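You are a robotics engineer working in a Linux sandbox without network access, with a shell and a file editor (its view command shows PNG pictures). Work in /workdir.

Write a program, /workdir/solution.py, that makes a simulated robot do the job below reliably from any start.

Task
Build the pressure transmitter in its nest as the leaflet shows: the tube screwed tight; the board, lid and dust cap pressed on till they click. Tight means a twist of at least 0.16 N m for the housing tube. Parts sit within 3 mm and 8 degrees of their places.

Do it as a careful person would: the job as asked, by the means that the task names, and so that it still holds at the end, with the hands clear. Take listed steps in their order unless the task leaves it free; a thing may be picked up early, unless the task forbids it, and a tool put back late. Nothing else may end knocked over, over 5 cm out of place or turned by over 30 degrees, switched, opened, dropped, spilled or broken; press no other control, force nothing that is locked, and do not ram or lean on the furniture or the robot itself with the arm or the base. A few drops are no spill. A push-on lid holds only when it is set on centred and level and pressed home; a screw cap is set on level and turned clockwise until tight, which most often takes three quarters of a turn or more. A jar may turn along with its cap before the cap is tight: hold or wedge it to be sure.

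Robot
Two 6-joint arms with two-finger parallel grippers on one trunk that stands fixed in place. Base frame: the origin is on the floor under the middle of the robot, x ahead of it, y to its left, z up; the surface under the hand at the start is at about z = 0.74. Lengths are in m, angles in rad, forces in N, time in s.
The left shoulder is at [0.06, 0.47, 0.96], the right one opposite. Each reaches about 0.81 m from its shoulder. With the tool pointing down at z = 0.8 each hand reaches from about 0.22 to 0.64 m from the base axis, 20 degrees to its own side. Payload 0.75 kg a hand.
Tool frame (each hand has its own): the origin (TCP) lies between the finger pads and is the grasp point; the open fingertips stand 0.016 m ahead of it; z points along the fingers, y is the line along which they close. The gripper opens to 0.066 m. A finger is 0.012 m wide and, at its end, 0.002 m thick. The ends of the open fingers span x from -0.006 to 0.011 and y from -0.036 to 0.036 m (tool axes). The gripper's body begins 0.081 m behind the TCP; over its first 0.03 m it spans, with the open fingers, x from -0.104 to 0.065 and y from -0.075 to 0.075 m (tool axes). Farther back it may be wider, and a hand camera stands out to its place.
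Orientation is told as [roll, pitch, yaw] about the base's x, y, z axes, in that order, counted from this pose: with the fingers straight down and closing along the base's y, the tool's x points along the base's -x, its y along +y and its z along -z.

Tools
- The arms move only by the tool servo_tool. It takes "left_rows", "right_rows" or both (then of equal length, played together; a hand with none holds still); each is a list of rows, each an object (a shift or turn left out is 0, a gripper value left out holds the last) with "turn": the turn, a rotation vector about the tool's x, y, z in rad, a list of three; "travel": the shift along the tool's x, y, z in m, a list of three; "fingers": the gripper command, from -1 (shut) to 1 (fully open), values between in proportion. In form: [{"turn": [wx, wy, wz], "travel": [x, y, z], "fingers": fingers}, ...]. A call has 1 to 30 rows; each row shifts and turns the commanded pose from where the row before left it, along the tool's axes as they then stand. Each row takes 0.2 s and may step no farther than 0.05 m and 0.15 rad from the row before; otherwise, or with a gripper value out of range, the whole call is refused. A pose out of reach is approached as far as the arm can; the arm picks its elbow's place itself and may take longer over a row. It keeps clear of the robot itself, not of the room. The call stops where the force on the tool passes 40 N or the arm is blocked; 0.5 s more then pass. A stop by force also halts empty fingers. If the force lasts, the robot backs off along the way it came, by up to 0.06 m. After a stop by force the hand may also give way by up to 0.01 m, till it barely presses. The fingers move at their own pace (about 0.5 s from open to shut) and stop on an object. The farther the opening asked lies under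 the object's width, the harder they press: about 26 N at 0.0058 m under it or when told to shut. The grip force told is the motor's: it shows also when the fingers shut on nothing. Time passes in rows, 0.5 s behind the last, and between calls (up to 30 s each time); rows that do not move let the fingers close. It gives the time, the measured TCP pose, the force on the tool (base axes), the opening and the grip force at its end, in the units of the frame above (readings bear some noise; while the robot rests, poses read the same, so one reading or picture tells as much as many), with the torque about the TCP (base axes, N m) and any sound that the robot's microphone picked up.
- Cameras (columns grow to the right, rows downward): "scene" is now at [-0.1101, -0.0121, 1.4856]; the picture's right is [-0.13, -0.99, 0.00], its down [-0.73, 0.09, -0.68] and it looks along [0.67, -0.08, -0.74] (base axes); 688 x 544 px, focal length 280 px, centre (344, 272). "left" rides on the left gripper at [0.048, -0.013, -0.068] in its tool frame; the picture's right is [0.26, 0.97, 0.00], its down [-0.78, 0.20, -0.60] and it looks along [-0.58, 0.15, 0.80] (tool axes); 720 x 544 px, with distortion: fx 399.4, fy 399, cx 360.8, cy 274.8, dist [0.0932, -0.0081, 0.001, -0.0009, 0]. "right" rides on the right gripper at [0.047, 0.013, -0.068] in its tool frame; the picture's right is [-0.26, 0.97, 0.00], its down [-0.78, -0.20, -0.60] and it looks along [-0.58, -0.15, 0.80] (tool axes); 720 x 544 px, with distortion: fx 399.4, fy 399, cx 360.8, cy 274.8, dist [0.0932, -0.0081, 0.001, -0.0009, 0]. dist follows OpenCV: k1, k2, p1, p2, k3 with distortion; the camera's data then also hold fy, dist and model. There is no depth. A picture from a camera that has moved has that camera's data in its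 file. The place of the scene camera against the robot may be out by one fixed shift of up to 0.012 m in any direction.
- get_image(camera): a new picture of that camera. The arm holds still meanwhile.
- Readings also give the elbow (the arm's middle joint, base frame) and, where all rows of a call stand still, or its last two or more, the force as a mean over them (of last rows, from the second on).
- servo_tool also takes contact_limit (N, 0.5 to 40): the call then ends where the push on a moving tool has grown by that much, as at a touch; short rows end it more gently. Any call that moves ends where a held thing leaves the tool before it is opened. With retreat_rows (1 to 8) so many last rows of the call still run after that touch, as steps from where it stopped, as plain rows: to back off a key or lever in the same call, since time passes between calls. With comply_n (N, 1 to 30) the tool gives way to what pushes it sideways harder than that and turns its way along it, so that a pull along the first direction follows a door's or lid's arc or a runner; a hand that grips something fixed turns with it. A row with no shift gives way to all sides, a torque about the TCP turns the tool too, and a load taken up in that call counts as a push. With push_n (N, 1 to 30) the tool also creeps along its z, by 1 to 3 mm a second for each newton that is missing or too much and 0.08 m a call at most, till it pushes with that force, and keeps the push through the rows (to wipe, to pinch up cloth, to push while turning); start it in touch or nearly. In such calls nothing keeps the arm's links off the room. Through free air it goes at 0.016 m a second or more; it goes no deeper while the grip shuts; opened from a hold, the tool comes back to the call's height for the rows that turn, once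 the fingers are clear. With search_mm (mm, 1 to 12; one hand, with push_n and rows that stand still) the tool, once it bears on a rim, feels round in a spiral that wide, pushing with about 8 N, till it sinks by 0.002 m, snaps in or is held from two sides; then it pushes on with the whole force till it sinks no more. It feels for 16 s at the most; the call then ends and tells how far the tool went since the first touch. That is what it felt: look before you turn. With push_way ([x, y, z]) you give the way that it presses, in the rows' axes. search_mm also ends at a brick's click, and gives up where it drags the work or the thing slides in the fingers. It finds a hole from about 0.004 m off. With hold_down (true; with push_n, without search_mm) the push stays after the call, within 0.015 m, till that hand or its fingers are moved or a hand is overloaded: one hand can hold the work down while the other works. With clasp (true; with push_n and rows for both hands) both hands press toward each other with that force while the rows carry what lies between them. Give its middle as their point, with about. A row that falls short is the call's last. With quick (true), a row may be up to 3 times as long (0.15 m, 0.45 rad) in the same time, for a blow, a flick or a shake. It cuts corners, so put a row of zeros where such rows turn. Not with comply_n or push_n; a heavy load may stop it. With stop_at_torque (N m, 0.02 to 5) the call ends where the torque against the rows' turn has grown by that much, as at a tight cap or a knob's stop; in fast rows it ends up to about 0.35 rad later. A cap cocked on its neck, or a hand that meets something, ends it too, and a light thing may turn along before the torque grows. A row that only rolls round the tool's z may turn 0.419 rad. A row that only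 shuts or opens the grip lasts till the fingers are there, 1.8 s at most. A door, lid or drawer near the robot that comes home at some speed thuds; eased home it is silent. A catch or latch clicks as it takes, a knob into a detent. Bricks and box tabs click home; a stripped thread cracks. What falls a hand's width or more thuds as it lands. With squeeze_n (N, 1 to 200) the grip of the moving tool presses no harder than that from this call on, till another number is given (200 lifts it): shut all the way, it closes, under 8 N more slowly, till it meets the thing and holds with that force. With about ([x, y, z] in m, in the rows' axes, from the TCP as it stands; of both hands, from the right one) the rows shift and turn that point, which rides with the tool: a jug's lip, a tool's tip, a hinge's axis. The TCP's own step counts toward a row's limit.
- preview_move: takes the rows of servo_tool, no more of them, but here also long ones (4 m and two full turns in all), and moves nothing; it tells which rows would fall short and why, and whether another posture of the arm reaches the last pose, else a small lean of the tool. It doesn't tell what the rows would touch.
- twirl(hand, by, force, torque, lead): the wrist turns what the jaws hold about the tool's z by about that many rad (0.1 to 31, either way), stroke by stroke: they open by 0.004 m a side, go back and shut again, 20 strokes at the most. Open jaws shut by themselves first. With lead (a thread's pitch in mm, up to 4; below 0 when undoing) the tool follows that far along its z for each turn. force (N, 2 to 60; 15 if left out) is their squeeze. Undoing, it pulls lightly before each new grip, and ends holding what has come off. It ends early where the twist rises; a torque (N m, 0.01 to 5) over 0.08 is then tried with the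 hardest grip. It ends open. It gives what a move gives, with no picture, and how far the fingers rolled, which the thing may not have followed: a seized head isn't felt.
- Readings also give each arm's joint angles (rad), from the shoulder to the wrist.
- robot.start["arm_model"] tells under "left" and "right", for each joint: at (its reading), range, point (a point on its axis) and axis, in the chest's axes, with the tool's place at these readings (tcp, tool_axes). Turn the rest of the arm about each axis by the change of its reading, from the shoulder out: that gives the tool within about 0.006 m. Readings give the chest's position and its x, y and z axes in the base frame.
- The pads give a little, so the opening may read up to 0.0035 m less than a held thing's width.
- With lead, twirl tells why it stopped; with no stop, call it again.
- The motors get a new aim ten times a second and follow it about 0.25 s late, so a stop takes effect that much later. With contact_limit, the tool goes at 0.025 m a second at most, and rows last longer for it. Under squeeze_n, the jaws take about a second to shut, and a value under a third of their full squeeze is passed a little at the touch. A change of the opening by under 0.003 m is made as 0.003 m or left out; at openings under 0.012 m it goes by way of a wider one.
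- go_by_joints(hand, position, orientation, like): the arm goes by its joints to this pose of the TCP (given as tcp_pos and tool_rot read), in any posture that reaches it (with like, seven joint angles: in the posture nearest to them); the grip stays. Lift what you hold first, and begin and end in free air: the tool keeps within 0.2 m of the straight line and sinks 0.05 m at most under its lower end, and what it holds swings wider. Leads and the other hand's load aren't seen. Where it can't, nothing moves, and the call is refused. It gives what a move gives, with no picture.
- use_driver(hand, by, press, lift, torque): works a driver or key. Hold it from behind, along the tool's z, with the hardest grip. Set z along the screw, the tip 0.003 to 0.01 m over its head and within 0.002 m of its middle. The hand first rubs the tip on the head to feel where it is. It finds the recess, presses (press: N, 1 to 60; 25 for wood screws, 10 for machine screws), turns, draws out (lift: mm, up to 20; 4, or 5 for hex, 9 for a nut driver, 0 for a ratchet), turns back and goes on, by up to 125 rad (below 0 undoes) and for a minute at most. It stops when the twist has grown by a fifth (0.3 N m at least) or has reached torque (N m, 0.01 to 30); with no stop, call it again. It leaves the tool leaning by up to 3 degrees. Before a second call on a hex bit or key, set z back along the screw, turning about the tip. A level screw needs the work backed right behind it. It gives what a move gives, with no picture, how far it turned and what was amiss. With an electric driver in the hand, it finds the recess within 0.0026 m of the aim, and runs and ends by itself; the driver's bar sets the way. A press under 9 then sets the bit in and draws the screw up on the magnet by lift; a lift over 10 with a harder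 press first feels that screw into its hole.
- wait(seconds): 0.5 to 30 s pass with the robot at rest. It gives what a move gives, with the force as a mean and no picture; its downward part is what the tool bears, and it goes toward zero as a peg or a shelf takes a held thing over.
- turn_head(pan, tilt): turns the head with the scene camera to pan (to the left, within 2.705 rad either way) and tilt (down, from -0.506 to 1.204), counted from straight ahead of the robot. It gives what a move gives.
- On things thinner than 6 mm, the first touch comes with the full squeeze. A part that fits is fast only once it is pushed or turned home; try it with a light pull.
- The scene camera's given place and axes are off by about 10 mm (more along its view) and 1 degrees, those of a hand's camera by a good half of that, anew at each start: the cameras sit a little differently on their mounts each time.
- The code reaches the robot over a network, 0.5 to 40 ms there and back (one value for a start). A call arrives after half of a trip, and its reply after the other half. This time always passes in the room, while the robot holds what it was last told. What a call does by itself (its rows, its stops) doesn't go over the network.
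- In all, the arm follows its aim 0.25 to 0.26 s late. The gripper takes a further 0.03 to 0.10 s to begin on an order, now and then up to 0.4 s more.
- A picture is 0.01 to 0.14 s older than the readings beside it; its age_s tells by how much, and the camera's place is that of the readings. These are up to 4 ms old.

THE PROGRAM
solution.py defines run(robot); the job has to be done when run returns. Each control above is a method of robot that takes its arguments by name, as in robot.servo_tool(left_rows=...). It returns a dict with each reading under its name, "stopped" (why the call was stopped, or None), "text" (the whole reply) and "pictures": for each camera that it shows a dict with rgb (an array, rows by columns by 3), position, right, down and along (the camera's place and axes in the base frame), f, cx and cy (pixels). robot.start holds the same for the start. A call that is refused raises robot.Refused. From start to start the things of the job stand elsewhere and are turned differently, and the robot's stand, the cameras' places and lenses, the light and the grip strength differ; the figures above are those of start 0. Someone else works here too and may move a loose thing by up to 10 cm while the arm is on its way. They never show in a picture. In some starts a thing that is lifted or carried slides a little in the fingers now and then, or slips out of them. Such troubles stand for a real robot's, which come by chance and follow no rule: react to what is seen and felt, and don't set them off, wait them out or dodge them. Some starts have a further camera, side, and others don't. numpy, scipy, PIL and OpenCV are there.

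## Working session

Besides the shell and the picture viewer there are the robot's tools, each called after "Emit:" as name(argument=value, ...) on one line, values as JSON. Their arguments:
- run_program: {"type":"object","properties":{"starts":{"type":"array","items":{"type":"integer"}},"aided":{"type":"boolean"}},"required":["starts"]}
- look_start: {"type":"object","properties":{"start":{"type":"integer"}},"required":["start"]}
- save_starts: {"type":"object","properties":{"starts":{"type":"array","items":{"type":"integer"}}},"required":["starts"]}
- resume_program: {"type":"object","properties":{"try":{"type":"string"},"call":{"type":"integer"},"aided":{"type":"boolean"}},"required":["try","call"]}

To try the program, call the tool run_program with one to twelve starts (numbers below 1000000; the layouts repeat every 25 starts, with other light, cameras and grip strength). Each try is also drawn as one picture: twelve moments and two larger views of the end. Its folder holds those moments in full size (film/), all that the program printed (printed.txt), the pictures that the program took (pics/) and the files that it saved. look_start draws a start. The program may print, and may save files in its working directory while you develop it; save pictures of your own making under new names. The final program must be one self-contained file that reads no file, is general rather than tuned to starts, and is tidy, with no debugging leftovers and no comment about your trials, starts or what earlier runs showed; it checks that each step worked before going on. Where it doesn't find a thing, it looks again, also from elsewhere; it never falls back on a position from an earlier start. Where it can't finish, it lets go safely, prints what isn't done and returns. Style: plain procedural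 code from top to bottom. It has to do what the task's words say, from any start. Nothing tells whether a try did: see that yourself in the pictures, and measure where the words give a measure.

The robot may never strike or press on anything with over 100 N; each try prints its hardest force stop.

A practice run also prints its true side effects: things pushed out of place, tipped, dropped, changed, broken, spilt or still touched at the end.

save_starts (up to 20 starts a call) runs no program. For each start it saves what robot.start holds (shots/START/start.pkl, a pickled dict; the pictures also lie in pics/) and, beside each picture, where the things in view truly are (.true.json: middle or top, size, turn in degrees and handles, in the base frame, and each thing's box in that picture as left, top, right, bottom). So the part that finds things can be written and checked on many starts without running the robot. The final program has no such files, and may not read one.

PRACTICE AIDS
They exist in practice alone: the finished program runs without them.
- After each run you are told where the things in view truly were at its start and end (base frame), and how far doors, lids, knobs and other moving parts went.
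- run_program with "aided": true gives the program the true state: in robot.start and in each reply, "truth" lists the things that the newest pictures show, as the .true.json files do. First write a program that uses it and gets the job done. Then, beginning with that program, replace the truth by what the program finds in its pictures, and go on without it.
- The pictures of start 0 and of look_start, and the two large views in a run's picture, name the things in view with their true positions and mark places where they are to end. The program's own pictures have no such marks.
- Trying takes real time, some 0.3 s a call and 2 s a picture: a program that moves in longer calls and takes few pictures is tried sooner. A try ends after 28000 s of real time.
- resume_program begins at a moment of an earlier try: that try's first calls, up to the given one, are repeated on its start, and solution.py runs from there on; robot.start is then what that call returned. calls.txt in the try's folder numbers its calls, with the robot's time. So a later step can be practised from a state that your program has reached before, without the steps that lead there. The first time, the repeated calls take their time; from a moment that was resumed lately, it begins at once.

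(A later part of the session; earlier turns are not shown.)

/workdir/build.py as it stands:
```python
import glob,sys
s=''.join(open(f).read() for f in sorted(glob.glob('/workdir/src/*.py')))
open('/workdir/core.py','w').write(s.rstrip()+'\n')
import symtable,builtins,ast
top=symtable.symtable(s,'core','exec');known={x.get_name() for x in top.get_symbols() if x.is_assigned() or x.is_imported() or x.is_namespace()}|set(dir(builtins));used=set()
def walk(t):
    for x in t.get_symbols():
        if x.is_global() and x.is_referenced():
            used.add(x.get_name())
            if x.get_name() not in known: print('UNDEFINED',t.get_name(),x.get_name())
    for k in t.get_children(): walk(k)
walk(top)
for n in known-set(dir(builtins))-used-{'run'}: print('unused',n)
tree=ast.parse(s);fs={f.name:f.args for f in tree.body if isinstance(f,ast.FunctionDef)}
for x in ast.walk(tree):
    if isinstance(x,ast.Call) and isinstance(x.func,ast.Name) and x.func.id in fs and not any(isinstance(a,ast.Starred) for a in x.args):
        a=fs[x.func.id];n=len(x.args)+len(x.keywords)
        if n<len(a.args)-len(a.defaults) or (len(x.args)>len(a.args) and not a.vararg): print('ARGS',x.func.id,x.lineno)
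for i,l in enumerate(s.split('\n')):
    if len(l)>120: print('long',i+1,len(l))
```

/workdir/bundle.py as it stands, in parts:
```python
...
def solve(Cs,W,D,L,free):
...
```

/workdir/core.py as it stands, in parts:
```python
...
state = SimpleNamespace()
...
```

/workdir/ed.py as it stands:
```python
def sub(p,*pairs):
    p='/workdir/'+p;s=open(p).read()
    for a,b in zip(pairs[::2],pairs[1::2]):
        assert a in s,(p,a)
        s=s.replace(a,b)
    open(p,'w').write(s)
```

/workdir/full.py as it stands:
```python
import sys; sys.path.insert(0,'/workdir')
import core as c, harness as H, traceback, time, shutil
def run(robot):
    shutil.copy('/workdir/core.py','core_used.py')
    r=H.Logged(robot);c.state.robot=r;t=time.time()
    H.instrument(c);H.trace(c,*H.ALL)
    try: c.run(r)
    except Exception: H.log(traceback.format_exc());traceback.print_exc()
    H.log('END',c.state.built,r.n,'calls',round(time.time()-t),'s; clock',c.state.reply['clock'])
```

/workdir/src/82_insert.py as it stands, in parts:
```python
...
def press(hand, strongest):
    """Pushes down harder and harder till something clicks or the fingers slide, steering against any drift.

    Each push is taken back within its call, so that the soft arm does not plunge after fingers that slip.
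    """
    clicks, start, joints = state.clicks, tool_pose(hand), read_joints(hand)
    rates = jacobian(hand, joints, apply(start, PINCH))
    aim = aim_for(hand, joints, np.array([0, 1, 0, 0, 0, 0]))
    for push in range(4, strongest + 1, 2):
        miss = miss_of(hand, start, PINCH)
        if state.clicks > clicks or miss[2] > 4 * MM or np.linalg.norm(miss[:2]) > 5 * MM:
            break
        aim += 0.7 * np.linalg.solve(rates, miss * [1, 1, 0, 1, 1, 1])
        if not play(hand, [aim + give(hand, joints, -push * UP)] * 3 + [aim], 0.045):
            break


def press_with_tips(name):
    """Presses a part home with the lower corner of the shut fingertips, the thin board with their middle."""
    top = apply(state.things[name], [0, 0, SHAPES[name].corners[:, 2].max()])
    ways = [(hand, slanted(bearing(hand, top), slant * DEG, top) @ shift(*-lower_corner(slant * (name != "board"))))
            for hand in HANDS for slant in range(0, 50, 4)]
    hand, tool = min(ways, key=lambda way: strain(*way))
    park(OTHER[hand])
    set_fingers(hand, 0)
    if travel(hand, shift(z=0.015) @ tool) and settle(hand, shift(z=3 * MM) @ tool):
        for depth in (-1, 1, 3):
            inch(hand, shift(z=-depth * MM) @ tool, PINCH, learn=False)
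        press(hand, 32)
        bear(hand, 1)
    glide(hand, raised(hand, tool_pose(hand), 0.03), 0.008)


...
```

```bash
cd /workdir && python3 - <<'E'
from ed import sub
sub('src/82_insert.py',
'''till something clicks or the fingers slide, steering against any drift.
''','''till something clicks or the fingers slide. Bare fingertips steer against drift.
''',
'''        aim += 0.7 * np.linalg.solve(rates, miss * [1, 1, 0, 1, 1, 1])
''','''        if hand not in state.held:
            aim = aim + 0.5 * np.linalg.solve(rates, miss * [1, 1, 0, 1, 1, 1])
''',
'press(hand, 32)','press(hand, 26)')
E
python3 build.py && cat src/35_room.py src/50_calib.py src/60_find.py src/70_plan.py
```

```text
# ---------------------------------------------------------------- keeping clear
# The room is a map of heights over the bench. It includes the plate on which the arms stand.

CELL, MAP_CORNER, MAP_SIZE = 2 * MM, np.array([0.0, -0.8]), (500, 800)
CLUTTER = 0.065


def along_edges(solid, gap):
    return np.vstack([np.linspace(a, b, int(np.linalg.norm(b - a) / gap) + 2) for a, b in solid.ends])


FINGER_POINTS = along_edges(SHAPES["finger"], 9 * MM)
BODY_POINTS = along_edges(shape(block((-30, 36), (-75, 75), (-110, -81)), block((-105, -55), (-22, 22), (-135, -88)),
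                                block((36, 66), (-26, 26), (-95, -64)), block((-35, 35), (-35, 35), (-230, -110))),
                          25 * MM)


def height_at(heights, places):
    cells = np.clip(np.rint((places[..., :2] - MAP_CORNER) / CELL).astype(int), 0, np.array(MAP_SIZE) - 1)
    return heights[cells[..., 0], cells[..., 1]]


def disc_of(radius, cell=CELL):
    return cv2.getStructuringElement(cv2.MORPH_ELLIPSE, (2 * int(round(radius / cell)) + 1,) * 2)


def finger_poses(tool, width):
    return [tool @ frame(np.diag([1.0, side, 1.0]), (0, side * width / 2, 0)) for side in (-1, 1)]


def finger_points(*widths):
    return np.vstack([apply(pose, FINGER_POINTS) for width in widths for pose in finger_poses(np.eye(4), width)])


def hand_points(width):
    return np.vstack([finger_points(width), BODY_POINTS])


def height_map(skip=(), beside=None, floor=0.0):
    """The heights of the furniture, of the things but those skipped, and of the arm that another moves beside."""
    solids = [apply(pose, solid) for name, pose in state.things.items() if name not in skip
              for solid in SHAPES[name].solids]
    if beside:
        tool = tool_pose(beside)
        arm = [end + block((-1, 1), (-1, 1), (0, 10)) * 0.05 for end in (SHOULDER[beside], apply(tool, [0, 0, -0.2]))]
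        solids += [np.vstack(arm), apply(tool, hand_points(OPEN))]
    heights = np.zeros(MAP_SIZE, np.float32)
    for corners in sorted(solids, key=lambda corners: corners[:, 2].max()):
        cells = np.rint((corners[:, :2] - MAP_CORNER) / CELL).astype(np.int32)
        cv2.fillConvexPoly(heights, cv2.convexHull(cells[:, ::-1].copy()), corners[:, 2].max() - BENCH)
    return np.maximum(np.maximum(heights, state.furniture), floor)


def room_around(name):
    """A map of how far it is to the nearest other thing."""
    return cv2.distanceTransform((height_map((name,)) == 0).astype(np.uint8), cv2.DIST_L2, 5) * CELL


def headroom(heights, poses, points, margin):
    """How far these points of the tool stay above what lies within a margin beside them, for each pose."""
    heights = cv2.dilate(heights, disc_of(margin))
    poses, points = poses.astype(np.float32), points.astype(np.float32)
    places = points @ np.swapaxes(poses[..., :3, :3], -1, -2) + poses[..., None, :3, 3]
    rows, columns = (np.clip((places[..., i] - float(MAP_CORNER[i])) / CELL + 0.5, 0, MAP_SIZE[i] - 1).astype(np.int16)
                     for i in (0, 1))
    return (places[..., 2] - BENCH - heights[rows, columns]).min(-1)


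def moving_points(hand):
    points = hand_points(opening(hand))
    if hand in state.held:
        name, in_tool = state.held[hand]
        points = np.vstack([points, apply(in_tool, SHAPES[name].corners)])
    return points


def raised(hand, pose, lift):
    """A pose that is lifted, and drawn in as far as is needed to stay in reach."""
    out = bearing(hand, pose[:3, 3])
    for draw in np.linspace(0, 0.6, 5) * lift:
        lifted = shift(-draw * np.cos(out), -draw * np.sin(out), lift) @ pose
        if motor_joints(hand, lifted)[2] > LOWEST[2] + 0.1:
            break
    return lifted


def way_to(hand, goal):
    """Joint goals that lead to a pose over everything in the way, lifted at both ends as far as is needed."""
    heights, points = height_map(beside=OTHER[hand], floor=CLUTTER), moving_points(hand)
    start, best = tool_pose(hand), None
    for lifts in sorted(itertools.product((0, 0.015, 0.03, 0.05, 0.08, 0.12, 0.17), repeat=2), key=sum):
        ends = [raised(hand, pose, lift) for pose, lift in zip((start, goal), lifts)]
        way = np.linspace(*(motor_joints(hand, end) for end in ends), 20)
        poses = np.array([chain(hand, true_joints(hand, joints))[0] for joints in way])
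        room = headroom(heights, poses, points, 12 * MM).min()
        if way[:, 2].min() > LOWEST[2] - 0.15 and (best is None or room > best[0] + MM):
            best = room, ends
            if room > 10 * MM:
                break
    if best is None or best[0] < 0:
        return None
    first, last = best[1]
    return [motor_joints(hand, pose) for pose in (blend(start, first, 0.5), first, last, blend(last, goal, 0.5), goal)]


def travel(hand, goal):
    """Goes to a pose by a free way.

    The friction of a nearly straight arm reads as a large force and may stop it in free air; it then goes on slowly.
    """
    for step in (0.03, 0.01, 0.01, 0.01, 0.01):
        anchor(hand)
        goals = way_to(hand, goal)
        if goals and follow(hand, goals, step):
            return True
        if not goals or read_joints(hand)[2] > 0.8:
            break
    return False


def parking(hand):
    return slanted(-0.15 * SIDE[hand], 0, (0.3, 0.45 * SIDE[hand], 1.0))


def park(*hands):
    for hand in hands:
        if np.linalg.norm(tool_pose(hand)[:3, 3] - parking(hand)[:3, 3]) > 0.03 and travel(hand, parking(hand)):
            swing(hand, parking(hand))

# ---------------------------------------------------------------- calibration
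# The errors of an arm: 6 joint offsets, 6 sags per metre of lever, and 6 for the camera's seat on the gripper.

ERROR_SPREAD = np.array([0.02, 0.03, 0.03, 0.05, 0.05, 0.08, 1e-6, 0.015, 0.015, 0.01, 0.02, 1e-6,
                         0.005, 0.005, 0.007, 0.012, 0.012, 0.012])
FIXED = [1e-3] * 6


def whitener(covariance, floor):
    """The matrix that turns a miss into standard deviations; the floor (mm, degrees) adds to the covariance."""
    return np.linalg.inv(np.linalg.cholesky(covariance + np.diag(np.repeat([floor[0] * MM, floor[1] * DEG], 3) ** 2)))


def seat_camera(hand, views):
    """Finds the camera's seat on the gripper from the fingertips in its pictures."""
    share = np.linspace(0, 1, 14)[:, None, None]
    edge = (TIP_EDGES[:, 0] + share * (TIP_EDGES[:, 1] - TIP_EDGES[:, 0])).reshape(-1, 3)
    way = np.tile(TIP_EDGES[:, 1] - TIP_EDGES[:, 0], (len(share), 1))
    way /= np.linalg.norm(way, axis=1)[:, None]
    views = [SimpleNamespace(**vars(v)) for v in views]
    for view in views:
        tips = finger_poses(np.eye(4), view.width)
        view.points = np.vstack([apply(tip, edge) for tip in tips])
        view.ways = np.vstack([way @ tip[:3, :3].T for tip in tips])
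    view, guesses = views[0], []
    for depth, roll in itertools.product(np.arange(-16, 17, 4) * MM, (-DEG, 0, DEG)):
        view.pose = state.mount[hand] @ nudge([0, 0, depth, 0, 0, roll])
        pixel_shift, score = best_shift(view, *edge_pixels(view, view.points, view.ways), 69, 3)
        guesses.append((score, np.r_[-pixel_shift / view.focal * (0.088 - depth), depth, 0, 0, roll]))
    change = max(guesses, key=lambda guess: guess[0])[1]
    prior = np.diag(ERROR_SPREAD[12:] ** -2)
    for reach in (10, 8, 6, 4, 3, 2, 2):
        normal, pull, found = prior.copy(), -prior @ change, []
        for view in views:
            view.pose = state.mount[hand] @ nudge(change)
            keep = in_picture(view, pixels_of(view, view.points))
            pixels, across = edge_pixels(view, view.points[keep], view.ways[keep])
            offset, clear = snap(view, pixels, across, reach)
            rates = -edge_rates(view, view.points[keep], across, view.pose)
            weight = clear / (1 + (offset / (0.2 * reach + 0.1)) ** 2)
            normal += rates.T @ (rates * weight[:, None])
            pull += rates.T @ (weight * offset)
            found.append(np.mean((clear > 0.1) & (np.abs(offset) < 1)))
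        change = change + np.linalg.solve(normal, pull)
    if np.mean(found) < 0.85:
        return False
    state.seat[hand] = change, whitener(np.linalg.inv(normal), (0.2, 0.05))
    state.errors[hand][12:] = change
    return True


def recalibrate():
    """Solves for the errors of both arms and the nest's pose from all sightings of the nest."""
    def nest_of(values):
        return shift(*values[36:39]) @ spin(values[39])

    def misses(values):
        errors = dict(zip(HANDS, values[:36].reshape(2, 18)))
        out = [errors[hand] / ERROR_SPREAD for hand in HANDS] + [[(values[38] - BENCH) / MM]]
        out += [white @ (errors[hand][12:] - change) for hand, (change, white) in state.seat.items()]
        for view in state.sightings:
            camera = camera_pose(view.hand, view.joints, errors[view.hand])
            out.append(view.white @ change_of(inverse(nest_of(values) @ view.seen_from) @ camera))
        return np.concatenate(out)

    nest = state.things["nest"]
    start = np.r_[state.errors["left"], state.errors["right"], nest[:3, 3], yaw_of(nest)]
    values = least_squares(misses, start, x_scale=np.r_[ERROR_SPREAD, ERROR_SPREAD, [0.01] * 4], loss="soft_l1",
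                           f_scale=3, max_nfev=8).x
    state.errors = dict(zip(HANDS, values[:36].reshape(2, 18)))
    state.things["nest"] = nest_of(values)


def place_camera(view, reaches):
    """Notes in a view from where it saw the nest. Returns the share of the nest's edges that was found."""
    nest = unknown("nest", state.things["nest"], FIXED)
    camera = fit([view], [nest], reaches, camera_spread=(15, 5))[0]
    view.seen_from, view.white = inverse(nest.pose) @ camera.pose, whitener(camera.covariance, (0.2, 0.04))
    return nest.support * (nest.count > 150)


def sight_nest(view):
    """Finds the nest in a picture, trying several heights of the camera, and adds that to the calibration."""
    nest, tries = state.things["nest"], []
    view.masks = colour_masks(view)
    for height in (0, -8, 8, -16, 16, -24, 24, -32, 32):
        trial = SimpleNamespace(**{**vars(view), "pose": shift(z=height * MM) @ view.pose})
        seen = next(pose for _, pose in spot(trial, "nest", nest[:3, 3], np.array([0.07, 0.07]), 2 * MM, [0])
                    if abs(wrap(yaw_of(pose) - yaw_of(nest), np.pi)) < 25 * DEG)
        seen = seen @ spin(np.pi * (abs(wrap(yaw_of(seen) - yaw_of(nest))) > np.pi / 2))
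        trial.pose, trial.fingers = nest @ inverse(aligned(trial, "nest", seen)[1]) @ trial.pose, []
        tries.append((place_camera(trial, (12, 12, 10, 8, 8, 5, 4, 3, 2, 2)), trial))
        if tries[-1][0] > 0.8:
            break
    support, best = max(tries, key=lambda pair: pair[0])
    if support > 0.5:
        del best.masks, best.slopes
        state.sightings.append(best)
        recalibrate()
    return support > 0.5


def spot_nest():
    """Turns the head till the scene camera shows the nest, known by its blue socket. Returns the view and the pose."""
    for pan, tilt in ((0, 0.95), (0.25, 0.85), (-0.25, 0.85)):
        state.robot.turn_head(pan=pan, tilt=tilt)
        view = survey()
        for score, pose in spot_in_scene(view, "nest", [0]):
            rim = pixels_of(view, apply(pose, disc(40, 25, 25, 12) * MM)).astype(np.float32)
            if score > 0.4 and cv2.remap(view.masks["blue"], rim[None], None, cv2.INTER_LINEAR).mean() > 0.6:
                return view, pose
    raise Stuck("the nest was not found")


def calibrate(hand):
    """Looks at the fingertips, then at the nest from several sides."""
    views = []
    for width in (0.03, OPEN):
        set_fingers(hand, width)
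        views.append(look(hand))
    seated = seat_camera(hand, views)
    count = 0
    for wish in ((0.2, 0, 0, 0), (0.13, 25, 0, 0), (0.11, 5, 40, 0), (0.09, -10, 0, 0), (0.11, 5, -40, 0),
                 (0.11, 25, -25, 50), (0.11, 25, 25, -50), (0.16, 10, 20, 0), (0.16, 10, -20, 0)):
        if count < 7 and go_to_see(hand, apply(state.things["nest"], [0, 0, 0.02]), *wish, floor=CLUTTER):
            view = look(hand)
            seated = seated or seat_camera(hand, [view] + views)
            count += sight_nest(view)
    park(hand)
    if count < 4 or not seated:
        raise Stuck(f"the {hand} arm could not be calibrated on the nest")


def refine_calibration():
    """Reads all pictures of the nest again, starting from where the calibration puts their cameras."""
    for reach in (4, 3, 2, 2):
        for view in state.sightings:
            view.pose = camera_pose(view.hand, view.joints)
            place_camera(view, (reach, reach))
        recalibrate()

# ---------------------------------------------------------------- finding the loose things

LOOSE = ("holder", "carrier", "cap", "lid", "cell", "tube", "port")
ON_HOLDER = {"gasket": shift(10 * MM, 0, 30 * MM), "board": shift(45 * MM, 0, 22.2 * MM)}
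# The distance, slant and swivel from which a hand looks at a thing.
VIEWPOINTS = ((0.09, 0, 0), (0.09, -10, 40), (0.09, 10, -40))
COLLAR, TUBE_LENGTH = 11.7 * MM, 80 * MM
END_FOR_END = frame(turn([np.pi, 0, 0]), TUBE_LENGTH * UP)


def things_but(*names):
    return [(name, pose) for name, pose in state.things.items() if name not in names]


def on_bench(name):
    return apply(state.things[name], SHAPES[name].corners)[:, 2].min() < BENCH + 5 * MM


def in_furniture(name, pose):
    return height_at(state.furniture, middle_of(name, pose)) > 0


def at_rest(name, pose, slide, swivel):
    """The unknown pose of a resting thing. It may slide and swivel, and roll about its axis if it leans."""
    axes = frame(turn([0, 0, np.arctan2(pose[1, 2], pose[0, 2])]), middle_of(name, pose))
    rolls, turns = leaning(pose) and name in PERIOD, leaning(pose) or name in PERIOD
    return unknown(name, pose, (slide, slide, 1, swivel if rolls else 0.6, 0.6, swivel if turns else 0.01), axes)


def round_tube(view, pose, height):
    """How clearly a line runs round the tube at a height, and how much the colour differs across it.

    Where that place is hidden, the values tell for nothing.
    """
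    angles, eye = np.arange(0, 360, 4) * DEG, view.pose[:3, 3]
    outward = np.c_[np.cos(angles), np.sin(angles), 0 * angles]
    ring = apply(pose, 20.4 * MM * outward + height * UP)
    seen = ((outward @ pose[:3, :3].T) * (eye - ring)).sum(1) > 0.3 * np.linalg.norm(eye - ring, axis=1)
    for name, place in [("finger", finger) for finger in view.fingers] + things_but("tube"):
        seen &= ~hidden(name, place, eye, ring, 3 * MM)
    seen &= in_picture(view, pixels_of(view, ring))
    if seen.sum() < 8:
        return SimpleNamespace(line=0.007, step=0.11)
    pixels = pixels_of(view, ring[seen, None] + np.arange(-4, 4.1, 0.4)[:, None] * MM * pose[:3, 2])
    colours = np.log(cv2.remap(view.image, pixels.astype(np.float32), None, cv2.INTER_LINEAR) + 10)
    light = colours.mean(2)
    return SimpleNamespace(line=np.abs(light[:, 3:-3] - (light[:, :-6] + light[:, 6:]) / 2).mean(0).max(),
                           step=np.abs(colours[:, :3].mean(1) - colours[:, -3:].mean(1)).mean())
< truncated lines 320-366 >
...sees(tool):
        eye, others = (tool @ state.mount[hand])[:3, 3], things_but(name, *ON_HOLDER) + [("plate", shift(z=BENCH))]
        return np.any([hidden(other, place, eye, points) for other, place in others], 0).mean() < 0.15
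    return sees


def nearer_hand(point):
    return min(HANDS, key=lambda hand: np.linalg.norm(point - SHOULDER[hand]) + 9 * (hand in state.held))


def examine(name, rough, wish=VIEWPOINTS[0]):
    """Looks closely at the place where a thing seems to be. If it is there, notes its pose and returns the view."""
    point = middle_of(name, rough)
    hand = nearer_hand(point)
    park(OTHER[hand])
    if not (go_to_see(hand, point, *wish, floor=CLUTTER, sees=in_sight(hand, name, rough))
            or go_to_see(hand, point, *wish, floor=CLUTTER)):
        return None
    view = look(hand)
    riders = [n for n in ON_HOLDER if name == "holder" and n in state.on_holder]
    for rider in riders:
        state.things.pop(rider, None)
    body = recognise(view, name, point)
    if body:
        state.things[name] = body.pose
    for rider in riders if name in state.things else ():
        state.things[rider] = state.things[name] @ ON_HOLDER[rider]
    return body and view


def candidates(view, name):
    """The places at which the scene camera may be seeing a thing, the likeliest first."""
    found = []
    for score, pose in spot_in_scene(view, name, RESTS[name]):
        if score > 0.2 and all(np.linalg.norm(middle_of(name, pose) - middle_of(name, p)) > 0.04 for p in found):
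            found.append(pose)
    return found[:3]


def scan(name, point, wish):
    """Looks over the patch round a point with a hand's camera, and examines what seems to be the thing."""
    hand = nearer_hand(point)
    park(OTHER[hand])
    if not go_to_see(hand, point, 0.2, -10, wish[2], floor=CLUTTER):
        return None
    for score, pose in spot(look(hand), name, point, np.array([0.14, 0.14]), 2 * MM, RESTS[name], 2):
        if score > 0.25 and not in_furniture(name, pose):
            return examine(name, pose, wish)
    return None


def find(name, last=None):
    """Searches for a thing: where the scene camera points, round its last place, then over the bench patch by patch."""
    last = state.things.pop(name, last)
    park(*HANDS)
    places = candidates(survey(), name)
    for wish in VIEWPOINTS:
        for pose in places:
            if view := examine(name, pose, wish):
                return view
        if last is not None and (view := scan(name, middle_of(name, last) * [1, 1, 0] + BENCH * UP, wish)):
            return view
    for wish, x, y in itertools.product(VIEWPOINTS, (0.29, 0.55), (0.0, 0.2, -0.2, 0.4, -0.4, 0.6, -0.6)):
        if view := scan(name, np.array([x, y, BENCH]), wish):
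            return view
    raise Stuck(f"the {name} was not found")


def take_stock():
    view = survey()
    for name in LOOSE:
        for pose in candidates(view, name)[:1]:
            state.things[name] = pose
    for name in sorted(LOOSE, key=lambda n: (n != "holder", -middle_of(n)[1] if n in state.things else 9)):
        if name not in state.things or not examine(name, state.things[name]):
            find(name)


def check_bench():
    """Makes sure by the scene camera that the loose things are still where they were, and follows any that is not."""
    park(*HANDS)
    view = survey()
    for name in [name for name in LOOSE if name not in state.built]:
        lean = min(RESTS[name], key=lambda rest: abs(rest * DEG - lean_of(state.things[name])))
        score = spot(view, name, middle_of(name), np.array([0.018, 0.018]), 3 * MM, [lean])[0][0]
        if score < 0.3 and on_bench(name) and not examine(name, state.things[name]):
            find(name)

# ---------------------------------------------------------------- choosing grips

def part(base, rise, entry, near, height, width, stop=0.0, squeeze=200, weight=0.0, clicks=False):
    return SimpleNamespace(base=base, rise=rise * MM, entry=entry * MM, near=near * MM, height=height * MM,
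                           width=width * MM, stop=stop * MM, squeeze=squeeze, weight=weight, clicks=clicks)


# In the leaflet's order. Each part sits on its base, its foot this much higher (rise), and is clear of the stack when
# lifted by its entry. It is gripped at a height, across a width, and lowered to so far above its seat (stop); the stack
# guides it once it is near that.
PARTS = {
    "port": part("nest", rise=10.5, entry=25, near=5, height=28, width=41, weight=2.5),
    "gasket": part("port", rise=44.1, entry=10, near=2.5, height=2.2, width=22, stop=2, squeeze=3),
    "cell": part("port", rise=48.8, entry=4, near=2, height=5, width=26),
    "carrier": part("cell", rise=7, entry=7, near=3, height=4.5, width=32),
    "board": part("carrier", rise=11, entry=14, near=4.5, height=25, width=1.6, clicks=True),
    "tube": part("port", rise=34.2, entry=71, near=2.5, height=46, width=40, stop=4.5, weight=2.0),
    "lid": part("tube", rise=73.1, entry=7, near=4, height=10.5, width=40, clicks=True),
    "cap": part("lid", rise=17, entry=12, near=4.5, height=6, width=17.5, squeeze=15, clicks=True),
}
GAP = 11 * MM
GRIP = np.dtype([("tool", float, (4, 4)), ("width", float), ("cost", float)])


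def seat_of(name):
    """Where a part belongs: upright on the axis of its base, and turned like the nest (the board like its carrier).

    The carrier is set a little anticlockwise, since tightening the tube turns the stack by its play in the nest.
    """
    base = state.things[PARTS[name].base]
    yaw = yaw_of(state.things["nest"]) + 2 * DEG * (name == "carrier")
    if name == "board":
        yaw += wrap(yaw_of(base) - yaw, np.pi)
    return shift(*apply(base, [0, 0, PARTS[name].rise])) @ spin(yaw)


def seats_of(name):
    """The seat with each turn about its axis that the part may have."""
    step = 360 if name == "board" else PERIOD.get(name, 15)
    return np.array([seat_of(name) @ spin(angle * DEG) for angle in range(0, 360, step)])


def lower_corner(slant):
    """The point of the fingertips that is lowest at a slant, which is given in degrees."""
    return PINCH + MM * np.array([np.clip(slant / 4, -5, 5), 0, 1.6])


def pinches(name, lying, azimuth, slant):
    """The ways to pinch a part from a direction: a point of the tool, its place on the part, the width and a cost.

    The fingers should reach well round a part that lies, and stay above the foot of one that stands. The flat gasket
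    is taken with the lower corner of the fingertips. The carrier can also be taken by its posts.
    """
    height, width, cost = PARTS[name].height, PARTS[name].width, 0
    if name == "gasket":
        return [(lower_corner(slant), -1.3 * MM * UP, width, 0), (lower_corner(slant), 0 * UP, width, 3)]
    if name == "port" and azimuth % 60 == 0:
        width, cost = 47.4 * MM, 0.7
    ways = []
    for depth, more in ((0.3 * width, 0), (0.15 * width, 3)) if lying else ((0, 0),):
        tips = 5 * MM * abs(np.sin(slant * DEG)) + (1.8 * MM + depth) * np.cos(slant * DEG)
        ways.append((PINCH - depth * UP, max(height, tips + 0.8 * MM) * UP, width, cost + more))
    if name == "carrier" and azimuth % 180 == 90:
        ways.append((PINCH, 18 * MM * UP, 29.4 * MM, 3))
    if name == "carrier" and azimuth % 180 == 0:
        ways += [(PINCH, MM * np.array([x, 0, 18]), 7.9 * MM, 5) for x in (-12.1, 12.1)]
    return ways


@functools.cache
def grips_of(name, lying):
    """The grips in which the fingers can hold a part, with the tool's pose in the part's frame."""
    grips, step = [], {"board": 180, "port": 30}.get(name, 15)
    for azimuth, slant in itertools.product(range(0, 360, step), range(-180, 180, 6)):
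        for point, place, width, cost in pinches(name, lying, azimuth, slant):
            tool = slanted(azimuth * DEG, slant * DEG, place) @ shift(*-point)
            if apply(inverse(tool), SHAPES[name].corners)[:, 2].min() > -0.058:
                grips.append((tool, width, cost))
    return np.array(grips, GRIP)


def strain(hand, poses):
    """How awkward tool poses are for an arm: more near postures that failed, and without bounds out of reach."""
    joints = solve_joints(hand, poses) - state.errors[hand][:6]
    spare = np.minimum(joints - LOWEST, HIGHEST - joints)
    slant = np.arccos(np.clip(-poses[..., 2, 2], -1, 1))
    cost = ((slant / 0.5) ** 2 + (joints[..., 3] / 0.9) ** 2 + (joints[..., 5] / 1.5) ** 2
            + (np.maximum(1.2 - joints[..., 2], 0) / 0.35) ** 2 + (np.maximum(0.75 - joints[..., 2], 0) / 0.06) ** 2
            + (np.maximum(0.3 - spare, 0) ** 2).sum(-1) * 20
            + sum(3 * np.exp(-((joints - failed) ** 2).sum(-1) / 0.3 ** 2) for failed in state.failures[hand]))
    return np.where((spare > 0.04).all(-1) & (slant < 70 * DEG), cost, np.inf)


def off_plate(tools, margin):
    """Whether the open fingers stay in front of the robot's plate."""
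    return (tools[..., 0, :3] @ finger_points(OPEN).T).min(-1) + tools[..., 0, 3] > PLATE_FRONT + margin


def grip_costs(hand, name, poses, grips, lift=0.03):
    """What each grip costs on a part in each pose: the arm's strain, there and higher up, and any lack of room."""
    tools = poses[:, None] @ grips["tool"]
    cost = np.where((np.abs(tools[..., 2, 1]) < 0.55) & (tools[..., 2, 2] < 0), (tools[..., 2, 1] / 0.2) ** 2, np.inf)
    able = np.isfinite(cost)
    if able.any():
        cost[able] += (strain(hand, tools[able]) + strain(hand, shift(z=lift) @ tools[able])) / 2
    widths = np.broadcast_to(grips["width"], cost.shape)
    heights, least = height_map((name, *state.built)), (-0.7 if name == "gasket" else 0.3) * MM
    for width in np.unique(widths[np.isfinite(cost)]):
        able = np.isfinite(cost) & (widths == width)
        fingers = finger_points(width, width + GAP)
        near, far = (headroom(heights, tools[able], fingers, margin) for margin in (2 * MM, 6 * MM))
        body = headroom(height_map((name,)), tools[able], BODY_POINTS, 8 * MM)
        cramped = headroom(state.furniture, tools[able], BODY_POINTS, 24 * MM) < 15 * MM
        free = (near > least) & (body > 5 * MM) & off_plate(tools[able], 10 * MM)
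        cost[able] += np.where(free, 0, np.inf) + 1.5 * (far < least - MM) + 5 * cramped
    return cost


def skewed(name, pose, skew):
    return about(middle_of(name, pose), spin(skew)) @ pose


def plan_move(name, start, goals, lift, onward=0.0, skew=0.0):
    """The cheapest way to take a part from a pose to one of the goals, each of which may have an onward cost.

    With a skew, the fingers come down askew and turn the part by that much as they shut.
    """
    start = skewed(name, start, skew)
    grips, best = grips_of(name, leaning(start)), SimpleNamespace(cost=np.inf)
    for hand in HANDS:
        costs = grips["cost"] + grip_costs(hand, name, start[None], grips)[0]
        able = np.isfinite(costs)
        if able.any():
            costs = costs[able] + 1.3 * grip_costs(hand, name, goals, grips[able], lift) + np.reshape(onward, (-1, 1))
            goal, grip = np.unravel_index(costs.argmin(), costs.shape)
            if costs[goal, grip] < best.cost:
                best = SimpleNamespace(cost=costs[goal, grip], name=name, hand=hand, grip=grips[able][grip],
                                       start=start, goal=goals[goal], skew=skew, relay=False)
    return best


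def free_rests(name, lean):
    """Poses of a part on places of the mat with room around them: one in the middle and one on each side."""
    places = np.array(list(itertools.product(np.arange(0.28, 0.5, 0.01), np.arange(-0.4, 0.4, 0.01), [BENCH])))
    room = height_at(room_around(name), places) - SHAPES[name].radius
    best = [(np.minimum(room, 0.05) - 0.15 * np.linalg.norm(places - (0.38, y, BENCH), axis=1)).argmax()
            for y in (0, 0.2, -0.2)]
    return np.array([resting(name, lean, yaw * DEG, place) for place in places[best] for yaw in range(0, 360, 30)])


@contextlib.contextmanager
def foreseen(name):
    """For a while, takes the parts before this one to stand in the nest already."""
    things, built = state.things, state.built
    state.things, state.built = dict(things), list(PARTS)[:list(PARTS).index(name)]
    for earlier in state.built[len(built):]:
        state.things[earlier] = seat_of(earlier)
    yield
    state.things, state.built = things, built


def plan_seating(name, start):
    return plan_move(name, start, seats_of(name), PARTS[name].entry + 0.014)


def plan_relay(name):
    """The best move of a part to a free place on the mat, counting what it will cost to seat it from there.

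    A part that has fallen over may have to be laid another way round before it can be stood up, or be let go while
    it still leans a little.
    """
    start, rests = state.things[name], free_rests(name, RESTS[name][0])
    with foreseen(name):
        onward = [min(plan_seating(name, rest).cost, 40) for rest in rests]
    move = plan_move(name, start, rests, 0.03, onward)
    for lean in [30] * (name == "carrier") + RESTS[name][1:]:
        if move.cost > 40 and lean < lean_of(start) / DEG + 10:
            more = free_rests(name, lean)
            onward += [5 + plan_move(name, rest, rests, 0.03, onward).cost for rest in more]
            rests = np.r_[rests, more]
            move = plan_move(name, start, rests, 0.03, onward)
    for skew in (-20, 20):
        if np.isinf(move.cost) and leaning(start):
            move = plan_move(name, start, rests, 0.03, onward, skew * DEG)
    move.relay = True
    return move


def hemmed_in(name):
    """Whether the stack will have grown in the way of nearly every grip on a part when its turn comes."""
    def count():
        grips = grips_of(name, leaning(state.things[name]))
        return sum((grip_costs(hand, name, state.things[name][None], grips) < 20).sum() for hand in HANDS)

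    now = count()
    with foreseen(name):
        return count() < min(8, now / 2)


def plan(name):
    """The next move toward seating a part; its cost is without bounds if there is no grip.

    It goes to its seat or, where that is awkward, to a better place on the mat. Later parts that the stack would hem
    in, and any that leave no room for the fingers, are set aside first.
    """
    later = [other for other in list(PARTS)[list(PARTS).index(name) + 1:]
             if other in LOOSE and state.relays.count(other) < 2]
    for other in later:
        if hemmed_in(other) and np.isfinite((move := plan_relay(other)).cost):
            return move
    move = plan_seating(name, state.things[name])
    if move.cost > 12 and name != "board" and (relay := plan_relay(name)).cost + 3 < move.cost:
        move = relay
    for other in sorted(later, key=lambda other: np.linalg.norm(middle_of(other) - middle_of(name))):
        if np.isinf(move.cost) and np.linalg.norm(middle_of(other) - middle_of(name)) < 0.12:
            move = plan_relay(other)
    return move
```

```bash
cd /workdir && cp full.py solution.py && df -h . | tail -1
```

```text
/dev/vda        252G  7.7G   74G  10% /
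```

Emit:
run_program(starts=[137,138,139,140,141,142,143,144,145,146,147,148], aided=false)

```text
start 137: the program ran to its end; ended at 1172 s after 740 calls; force stops 0; side effects: none; picture: runs/070_start137/film.png
truly, at the start (base frame, m): pressure port middle [0.417, 0.297, 0.766], turned -45.0 degrees; sealing gasket middle [0.317, 0.133, 0.772], turned -64.0 degrees; measuring cell middle [0.483, 0.112, 0.747], turned 26.0 degrees; board carrier middle [0.421, -0.19, 0.752], turned -162.0 degrees; circuit board middle [0.332, 0.101, 0.781], turned -64.0 degrees; housing tube middle [0.666, -0.276, 0.761], turned 104.0 degrees; connector lid middle [0.58, -0.286, 0.754], turned -162.0 degrees; dust cap middle [0.42, -0.354, 0.748], turned 93.0 degrees; parts holder middle [0.312, 0.142, 0.757], turned -64.0 degrees; transmitter leaflet middle [0.707, 0.033, 0.873], turned -107.0 degrees
truly, at the end (base frame, m): pressure port middle [0.45, -0.05, 0.777], turned 149.0 degrees; housing tube middle [0.45, -0.05, 0.825], turned 154.0 degrees; connector lid middle [0.45, -0.05, 0.873], turned -162.0 degrees; dust cap middle [0.45, -0.05, 0.883], turned 143.0 degrees; parts holder middle [0.313, 0.142, 0.757], turned -63.0 degrees
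The transmitter is built.

start 138: the program ran to its end; ended at 995 s after 651 calls; force stops 0; side effects: none; picture: runs/070_start138/film.png
truly, at the start (base frame, m): pressure port middle [0.463, -0.098, 0.766], turned 123.0 degrees; sealing gasket middle [0.512, 0.23, 0.772], turned -113.0 degrees; measuring cell middle [0.543, 0.109, 0.747], turned -2.0 degrees; board carrier middle [0.422, 0.131, 0.752], turned 180.0 degrees; circuit board middle [0.498, 0.198, 0.781], turned -113.0 degrees; housing tube middle [0.372, -0.063, 0.761], turned 108.0 degrees; connector lid middle [0.588, -0.16, 0.754], turned 118.0 degrees; dust cap middle [0.592, -0.021, 0.748], turned -72.0 degrees; parts holder middle [0.516, 0.24, 0.757], turned -113.0 degrees
truly, at the end (base frame, m): pressure port middle [0.45, 0.0, 0.777], turned 148.0 degrees; housing tube middle [0.45, 0.0, 0.825], turned 180.0 degrees; connector lid middle [0.45, 0.0, 0.873], turned 146.0 degrees; dust cap middle [0.45, 0.0, 0.883], turned -62.0 degrees; parts holder middle [0.517, 0.239, 0.757], turned -113.0 degrees
The transmitter is built.

start 139: the program ran to its end; ended at 1194 s after 766 calls; force stops 0; side effects: none; picture: runs/070_start139/film.png
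truly, at the start (base frame, m): pressure port middle [0.397, 0.067, 0.766], turned -92.0 degrees; sealing gasket middle [0.372, 0.184, 0.772], turned -99.0 degrees; measuring cell middle [0.452, -0.026, 0.747], turned -76.0 degrees; board carrier middle [0.611, -0.027, 0.752], turned 113.0 degrees; circuit board middle [0.367, 0.149, 0.781], turned -99.0 degrees; housing tube middle [0.621, 0.072, 0.761], turned -22.0 degrees; connector lid middle [0.374, -0.143, 0.754], turned -95.0 degrees; dust cap middle [0.506, 0.178, 0.748], turned -68.0 degrees; parts holder middle [0.374, 0.194, 0.757], turned -99.0 degrees
truly, at the end (base frame, m): pressure port middle [0.5, 0.05, 0.777], turned 29.0 degrees; housing tube middle [0.5, 0.05, 0.825], turned -131.0 degrees; connector lid middle [0.5, 0.05, 0.873], turned -75.0 degrees; dust cap middle [0.5, 0.05, 0.883], turned -93.0 degrees; parts holder middle [0.374, 0.193, 0.757], turned -98.0 degrees
The transmitter is built.

start 140: the program ran to its end; ended at 1076 s after 731 calls; force stops 0; side effects: none; picture: runs/070_start140/film.png
truly, at the start (base frame, m): pressure port middle [0.489, 0.321, 0.766], turned 135.0 degrees; sealing gasket middle [0.366, 0.199, 0.772], turned -88.0 degrees; measuring cell middle [0.518, 0.108, 0.747], turned -119.0 degrees; board carrier middle [0.515, -0.118, 0.752], turned 88.0 degrees; circuit board middle [0.367, 0.164, 0.781], turned -88.0 degrees; housing tube middle [0.411, -0.291, 0.761], turned 136.0 degrees; connector lid middle [0.494, 0.183, 0.754], turned 149.0 degrees; dust cap middle [0.431, -0.18, 0.748], turned -2.0 degrees; parts holder middle [0.366, 0.209, 0.757], turned -88.0 degrees; transmitter leaflet middle [0.747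, -0.053, 0.873], turned -84.0 degrees
truly, at the end (base frame, m): pressure port middle [0.45, 0.0, 0.777], turned 88.0 degrees; housing tube middle [0.45, 0.0, 0.825], turned -77.0 degrees; connector lid middle [0.45, 0.0, 0.873], turned 134.0 degrees; dust cap middle [0.45, 0.0, 0.883], turned 12.0 degrees; parts holder middle [0.368, 0.207, 0.757], turned -87.0 degrees
The transmitter is built.

start 141: the program ran to its end; ended at 1162 s after 730 calls; force stops 0; side effects: none; picture: runs/070_start141/film.png
truly, at the start (base frame, m): pressure port middle [0.571, -0.173, 0.766], turned -157.0 degrees; sealing gasket middle [0.354, 0.075, 0.772], turned -83.0 degrees; measuring cell middle [0.57, 0.122, 0.747], turned 149.0 degrees; board carrier middle [0.454, 0.102, 0.752], turned -54.0 degrees; circuit board middle [0.359, 0.04, 0.781], turned -83.0 degrees; housing tube middle [0.606, -0.301, 0.761], turned 165.0 degrees; connector lid middle [0.356, -0.185, 0.754], turned -57.0 degrees; dust cap middle [0.344, -0.066, 0.748], turned -40.0 degrees; parts holder middle [0.353, 0.085, 0.757], turned -83.0 degrees
truly, at the end (base frame, m): pressure port middle [0.45, -0.1, 0.777], turned 148.0 degrees; housing tube middle [0.45, -0.1, 0.825], turned 150.0 degrees; connector lid middle [0.45, -0.1, 0.873], turned -57.0 degrees; dust cap middle [0.45, -0.1, 0.883], turned -61.0 degrees; parts holder middle [0.353, 0.085, 0.757], turned -83.0 degrees
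The transmitter is built.

start 142: the program ran to its end; ended at 1492 s after 928 calls; force stops 0; side effects: none; picture: runs/070_start142/film.png
truly, at the start (base frame, m): pressure port middle [0.361, 0.093, 0.766], turned 148.0 degrees; sealing gasket middle [0.436, 0.138, 0.772], turned -90.0 degrees; measuring cell middle [0.351, -0.153, 0.747], turned -167.0 degrees; board carrier middle [0.371, 0.018, 0.752], turned -91.0 degrees; circuit board middle [0.436, 0.103, 0.781], turned -90.0 degrees; housing tube middle [0.508, -0.144, 0.761], turned -146.0 degrees; connector lid middle [0.467, -0.243, 0.754], turned 19.0 degrees; dust cap middle [0.53, -0.042, 0.748], turned 138.0 degrees; parts holder middle [0.436, 0.148, 0.757], turned -90.0 degrees
truly, at the end (base frame, m): pressure port middle [0.45, -0.05, 0.777], turned -92.0 degrees; housing tube middle [0.45, -0.05, 0.825], turned -163.0 degrees; connector lid middle [0.45, -0.05, 0.873], turned 34.0 degrees; dust cap middle [0.45, -0.05, 0.883], turned 120.0 degrees; parts holder middle [0.435, 0.149, 0.757], turned -90.0 degrees
The transmitter is built.

start 143: the program ran to its end; ended at 1186 s after 795 calls; force stops 0; side effects: none; picture: runs/070_start143/film.png
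truly, at the start (base frame, m): pressure port middle [0.358, 0.097, 0.766], turned -75.0 degrees; sealing gasket middle [0.575, 0.107, 0.772], turned -83.0 degrees; measuring cell middle [0.489, -0.234, 0.747], turned 164.0 degrees; board carrier middle [0.482, 0.163, 0.752], turned 139.0 degrees; circuit board middle [0.58, 0.072, 0.781], turned -83.0 degrees; housing tube middle [0.554, -0.027, 0.761], turned 24.0 degrees; connector lid middle [0.502, -0.167, 0.754], turned -40.0 degrees; dust cap middle [0.568, -0.111, 0.748], turned 100.0 degrees
truly, at the end (base frame, m): pressure port middle [0.45, -0.05, 0.777], turned -32.0 degrees; housing tube middle [0.45, -0.05, 0.825], turned 157.0 degrees; connector lid middle [0.45, -0.05, 0.873], turned -25.0 degrees; dust cap middle [0.45, -0.05, 0.883], turned 125.0 degrees
The transmitter is built.

start 144: the program ran to its end; ended at 1219 s after 747 calls; force stops 0; side effects: none; picture: runs/070_start144/film.png
truly, at the start (base frame, m): pressure port middle [0.316, 0.06, 0.766], turned -44.0 degrees; sealing gasket middle [0.462, -0.007, 0.772], turned -68.0 degrees; measuring cell middle [0.605, 0.105, 0.747], turned 4.0 degrees; board carrier middle [0.566, 0.015, 0.752], turned 113.0 degrees; circuit board middle [0.475, -0.04, 0.781], turned -68.0 degrees; housing tube middle [0.531, -0.298, 0.76], turned 5.0 degrees; connector lid middle [0.362, -0.141, 0.754], turned 60.0 degrees; dust cap middle [0.45, -0.513, 0.748], turned -92.0 degrees; parts holder middle [0.458, 0.002, 0.757], turned -68.0 degrees; transmitter leaflet middle [0.739, -0.265, 0.873], turned -95.0 degrees
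truly, at the end (base frame, m): pressure port middle [0.5, -0.2, 0.777], turned -32.0 degrees; housing tube middle [0.5, -0.2, 0.825], turned 107.0 degrees; connector lid middle [0.5, -0.2, 0.873], turned 43.0 degrees; dust cap middle [0.5, -0.2, 0.883], turned -47.0 degrees
The transmitter is built.

start 145: the program ran to its end; ended at 1186 s after 782 calls; force stops 0; side effects: none; picture: runs/070_start145/film.png
truly, at the start (base frame, m): pressure port middle [0.485, 0.198, 0.76], turned 79.0 degrees; sealing gasket middle [0.575, 0.212, 0.772], turned -63.0 degrees; measuring cell middle [0.556, -0.085, 0.747], turned 99.0 degrees; board carrier middle [0.492, 0.098, 0.752], turned 154.0 degrees; circuit board middle [0.59, 0.18, 0.781], turned -63.0 degrees; housing tube middle [0.39, -0.008, 0.761], turned -146.0 degrees; connector lid middle [0.485, -0.12, 0.754], turned -60.0 degrees; dust cap middle [0.465, -0.178, 0.748], turned -88.0 degrees; parts holder middle [0.57, 0.221, 0.757], turned -63.0 degrees
truly, at the end (base frame, m): pressure port middle [0.5, 0.0, 0.777], turned -92.0 degrees; housing tube middle [0.5, 0.0, 0.825], turned -174.0 degrees; connector lid middle [0.5, 0.0, 0.873], turned -56.0 degrees; dust cap middle [0.5, 0.0, 0.883], turned -87.0 degrees; parts holder middle [0.571, 0.22, 0.757], turned -63.0 degrees
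The transmitter is built.

start 146: the program ran to its end; ended at 1166 s after 758 calls; force stops 0; side effects: none; picture: runs/070_start146/film.png
truly, at the start (base frame, m): pressure port middle [0.321, 0.218, 0.766], turned -114.0 degrees; sealing gasket middle [0.517, 0.221, 0.772], turned -57.0 degrees; measuring cell middle [0.571, -0.019, 0.747], turned 156.0 degrees; board carrier middle [0.518, 0.082, 0.752], turned 136.0 degrees; circuit board middle [0.536, 0.191, 0.781], turned -57.0 degrees; housing tube middle [0.489, -0.079, 0.761], turned -8.0 degrees; connector lid middle [0.32, -0.253, 0.754], turned -174.0 degrees; dust cap middle [0.446, -0.285, 0.748], turned 28.0 degrees; parts holder middle [0.511, 0.229, 0.757], turned -57.0 degrees; transmitter leaflet middle [0.739, 0.124, 0.873], turned -86.0 degrees
truly, at the end (base frame, m): pressure port middle [0.45, 0.0, 0.777], turned -152.0 degrees; housing tube middle [0.45, 0.0, 0.825], turned 85.0 degrees; connector lid middle [0.45, 0.0, 0.873], turned 144.0 degrees; dust cap middle [0.45, 0.0, 0.883], turned 43.0 degrees; parts holder middle [0.512, 0.228, 0.757], turned -57.0 degrees
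The transmitter is built.

start 147: the program ran to its end; ended at 1084 s after 700 calls; force stops 0; side effects: none; picture: runs/070_start147/film.png
truly, at the start (base frame, m): pressure port middle [0.577, 0.299, 0.766], turned 153.0 degrees; sealing gasket middle [0.553, 0.162, 0.772], turned -68.0 degrees; measuring cell middle [0.39, -0.039, 0.747], turned -137.0 degrees; board carrier middle [0.29, 0.142, 0.752], turned 20.0 degrees; circuit board middle [0.566, 0.129, 0.781], turned -68.0 degrees; housing tube middle [0.634, -0.33, 0.761], turned 26.0 degrees; connector lid middle [0.452, -0.22, 0.754], turned -133.0 degrees; dust cap middle [0.59, 0.059, 0.748], turned 54.0 degrees; parts holder middle [0.55, 0.171, 0.757], turned -68.0 degrees; transmitter leaflet middle [0.776, 0.098, 0.873], turned -90.0 degrees
truly, at the end (base frame, m): pressure port middle [0.5, 0.0, 0.777], turned -151.0 degrees; housing tube middle [0.5, 0.0, 0.825], turned -176.0 degrees; connector lid middle [0.5, 0.0, 0.873], turned -104.0 degrees; dust cap middle [0.5, 0.0, 0.883], turned 58.0 degrees
The transmitter is built.

start 148: the program ran to its end; ended at 1075 s after 718 calls; force stops 0; side effects: none; picture: runs/070_start148/film.png
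truly, at the start (base frame, m): pressure port middle [0.427, 0.084, 0.766], turned -110.0 degrees; sealing gasket middle [0.428, 0.221, 0.772], turned -76.0 degrees; measuring cell middle [0.481, -0.117, 0.747], turned -12.0 degrees; board carrier middle [0.553, 0.344, 0.752], turned -37.0 degrees; circuit board middle [0.436, 0.187, 0.781], turned -76.0 degrees; housing tube middle [0.356, -0.08, 0.761], turned 151.0 degrees; connector lid middle [0.384, 0.011, 0.754], turned -158.0 degrees; dust cap middle [0.355, -0.178, 0.748], turned -141.0 degrees; parts holder middle [0.426, 0.23, 0.757], turned -76.0 degrees; transmitter leaflet middle [0.699, -0.107, 0.873], turned -92.0 degrees
truly, at the end (base frame, m): pressure port middle [0.45, 0.0, 0.777], turned -152.0 degrees; housing tube middle [0.45, 0.0, 0.825], turned 178.0 degrees; connector lid middle [0.45, 0.0, 0.873], turned -158.0 degrees; dust cap middle [0.45, 0.0, 0.883], turned -122.0 degrees; parts holder middle [0.426, 0.23, 0.757], turned -76.0 degrees
The transmitter is built.
```

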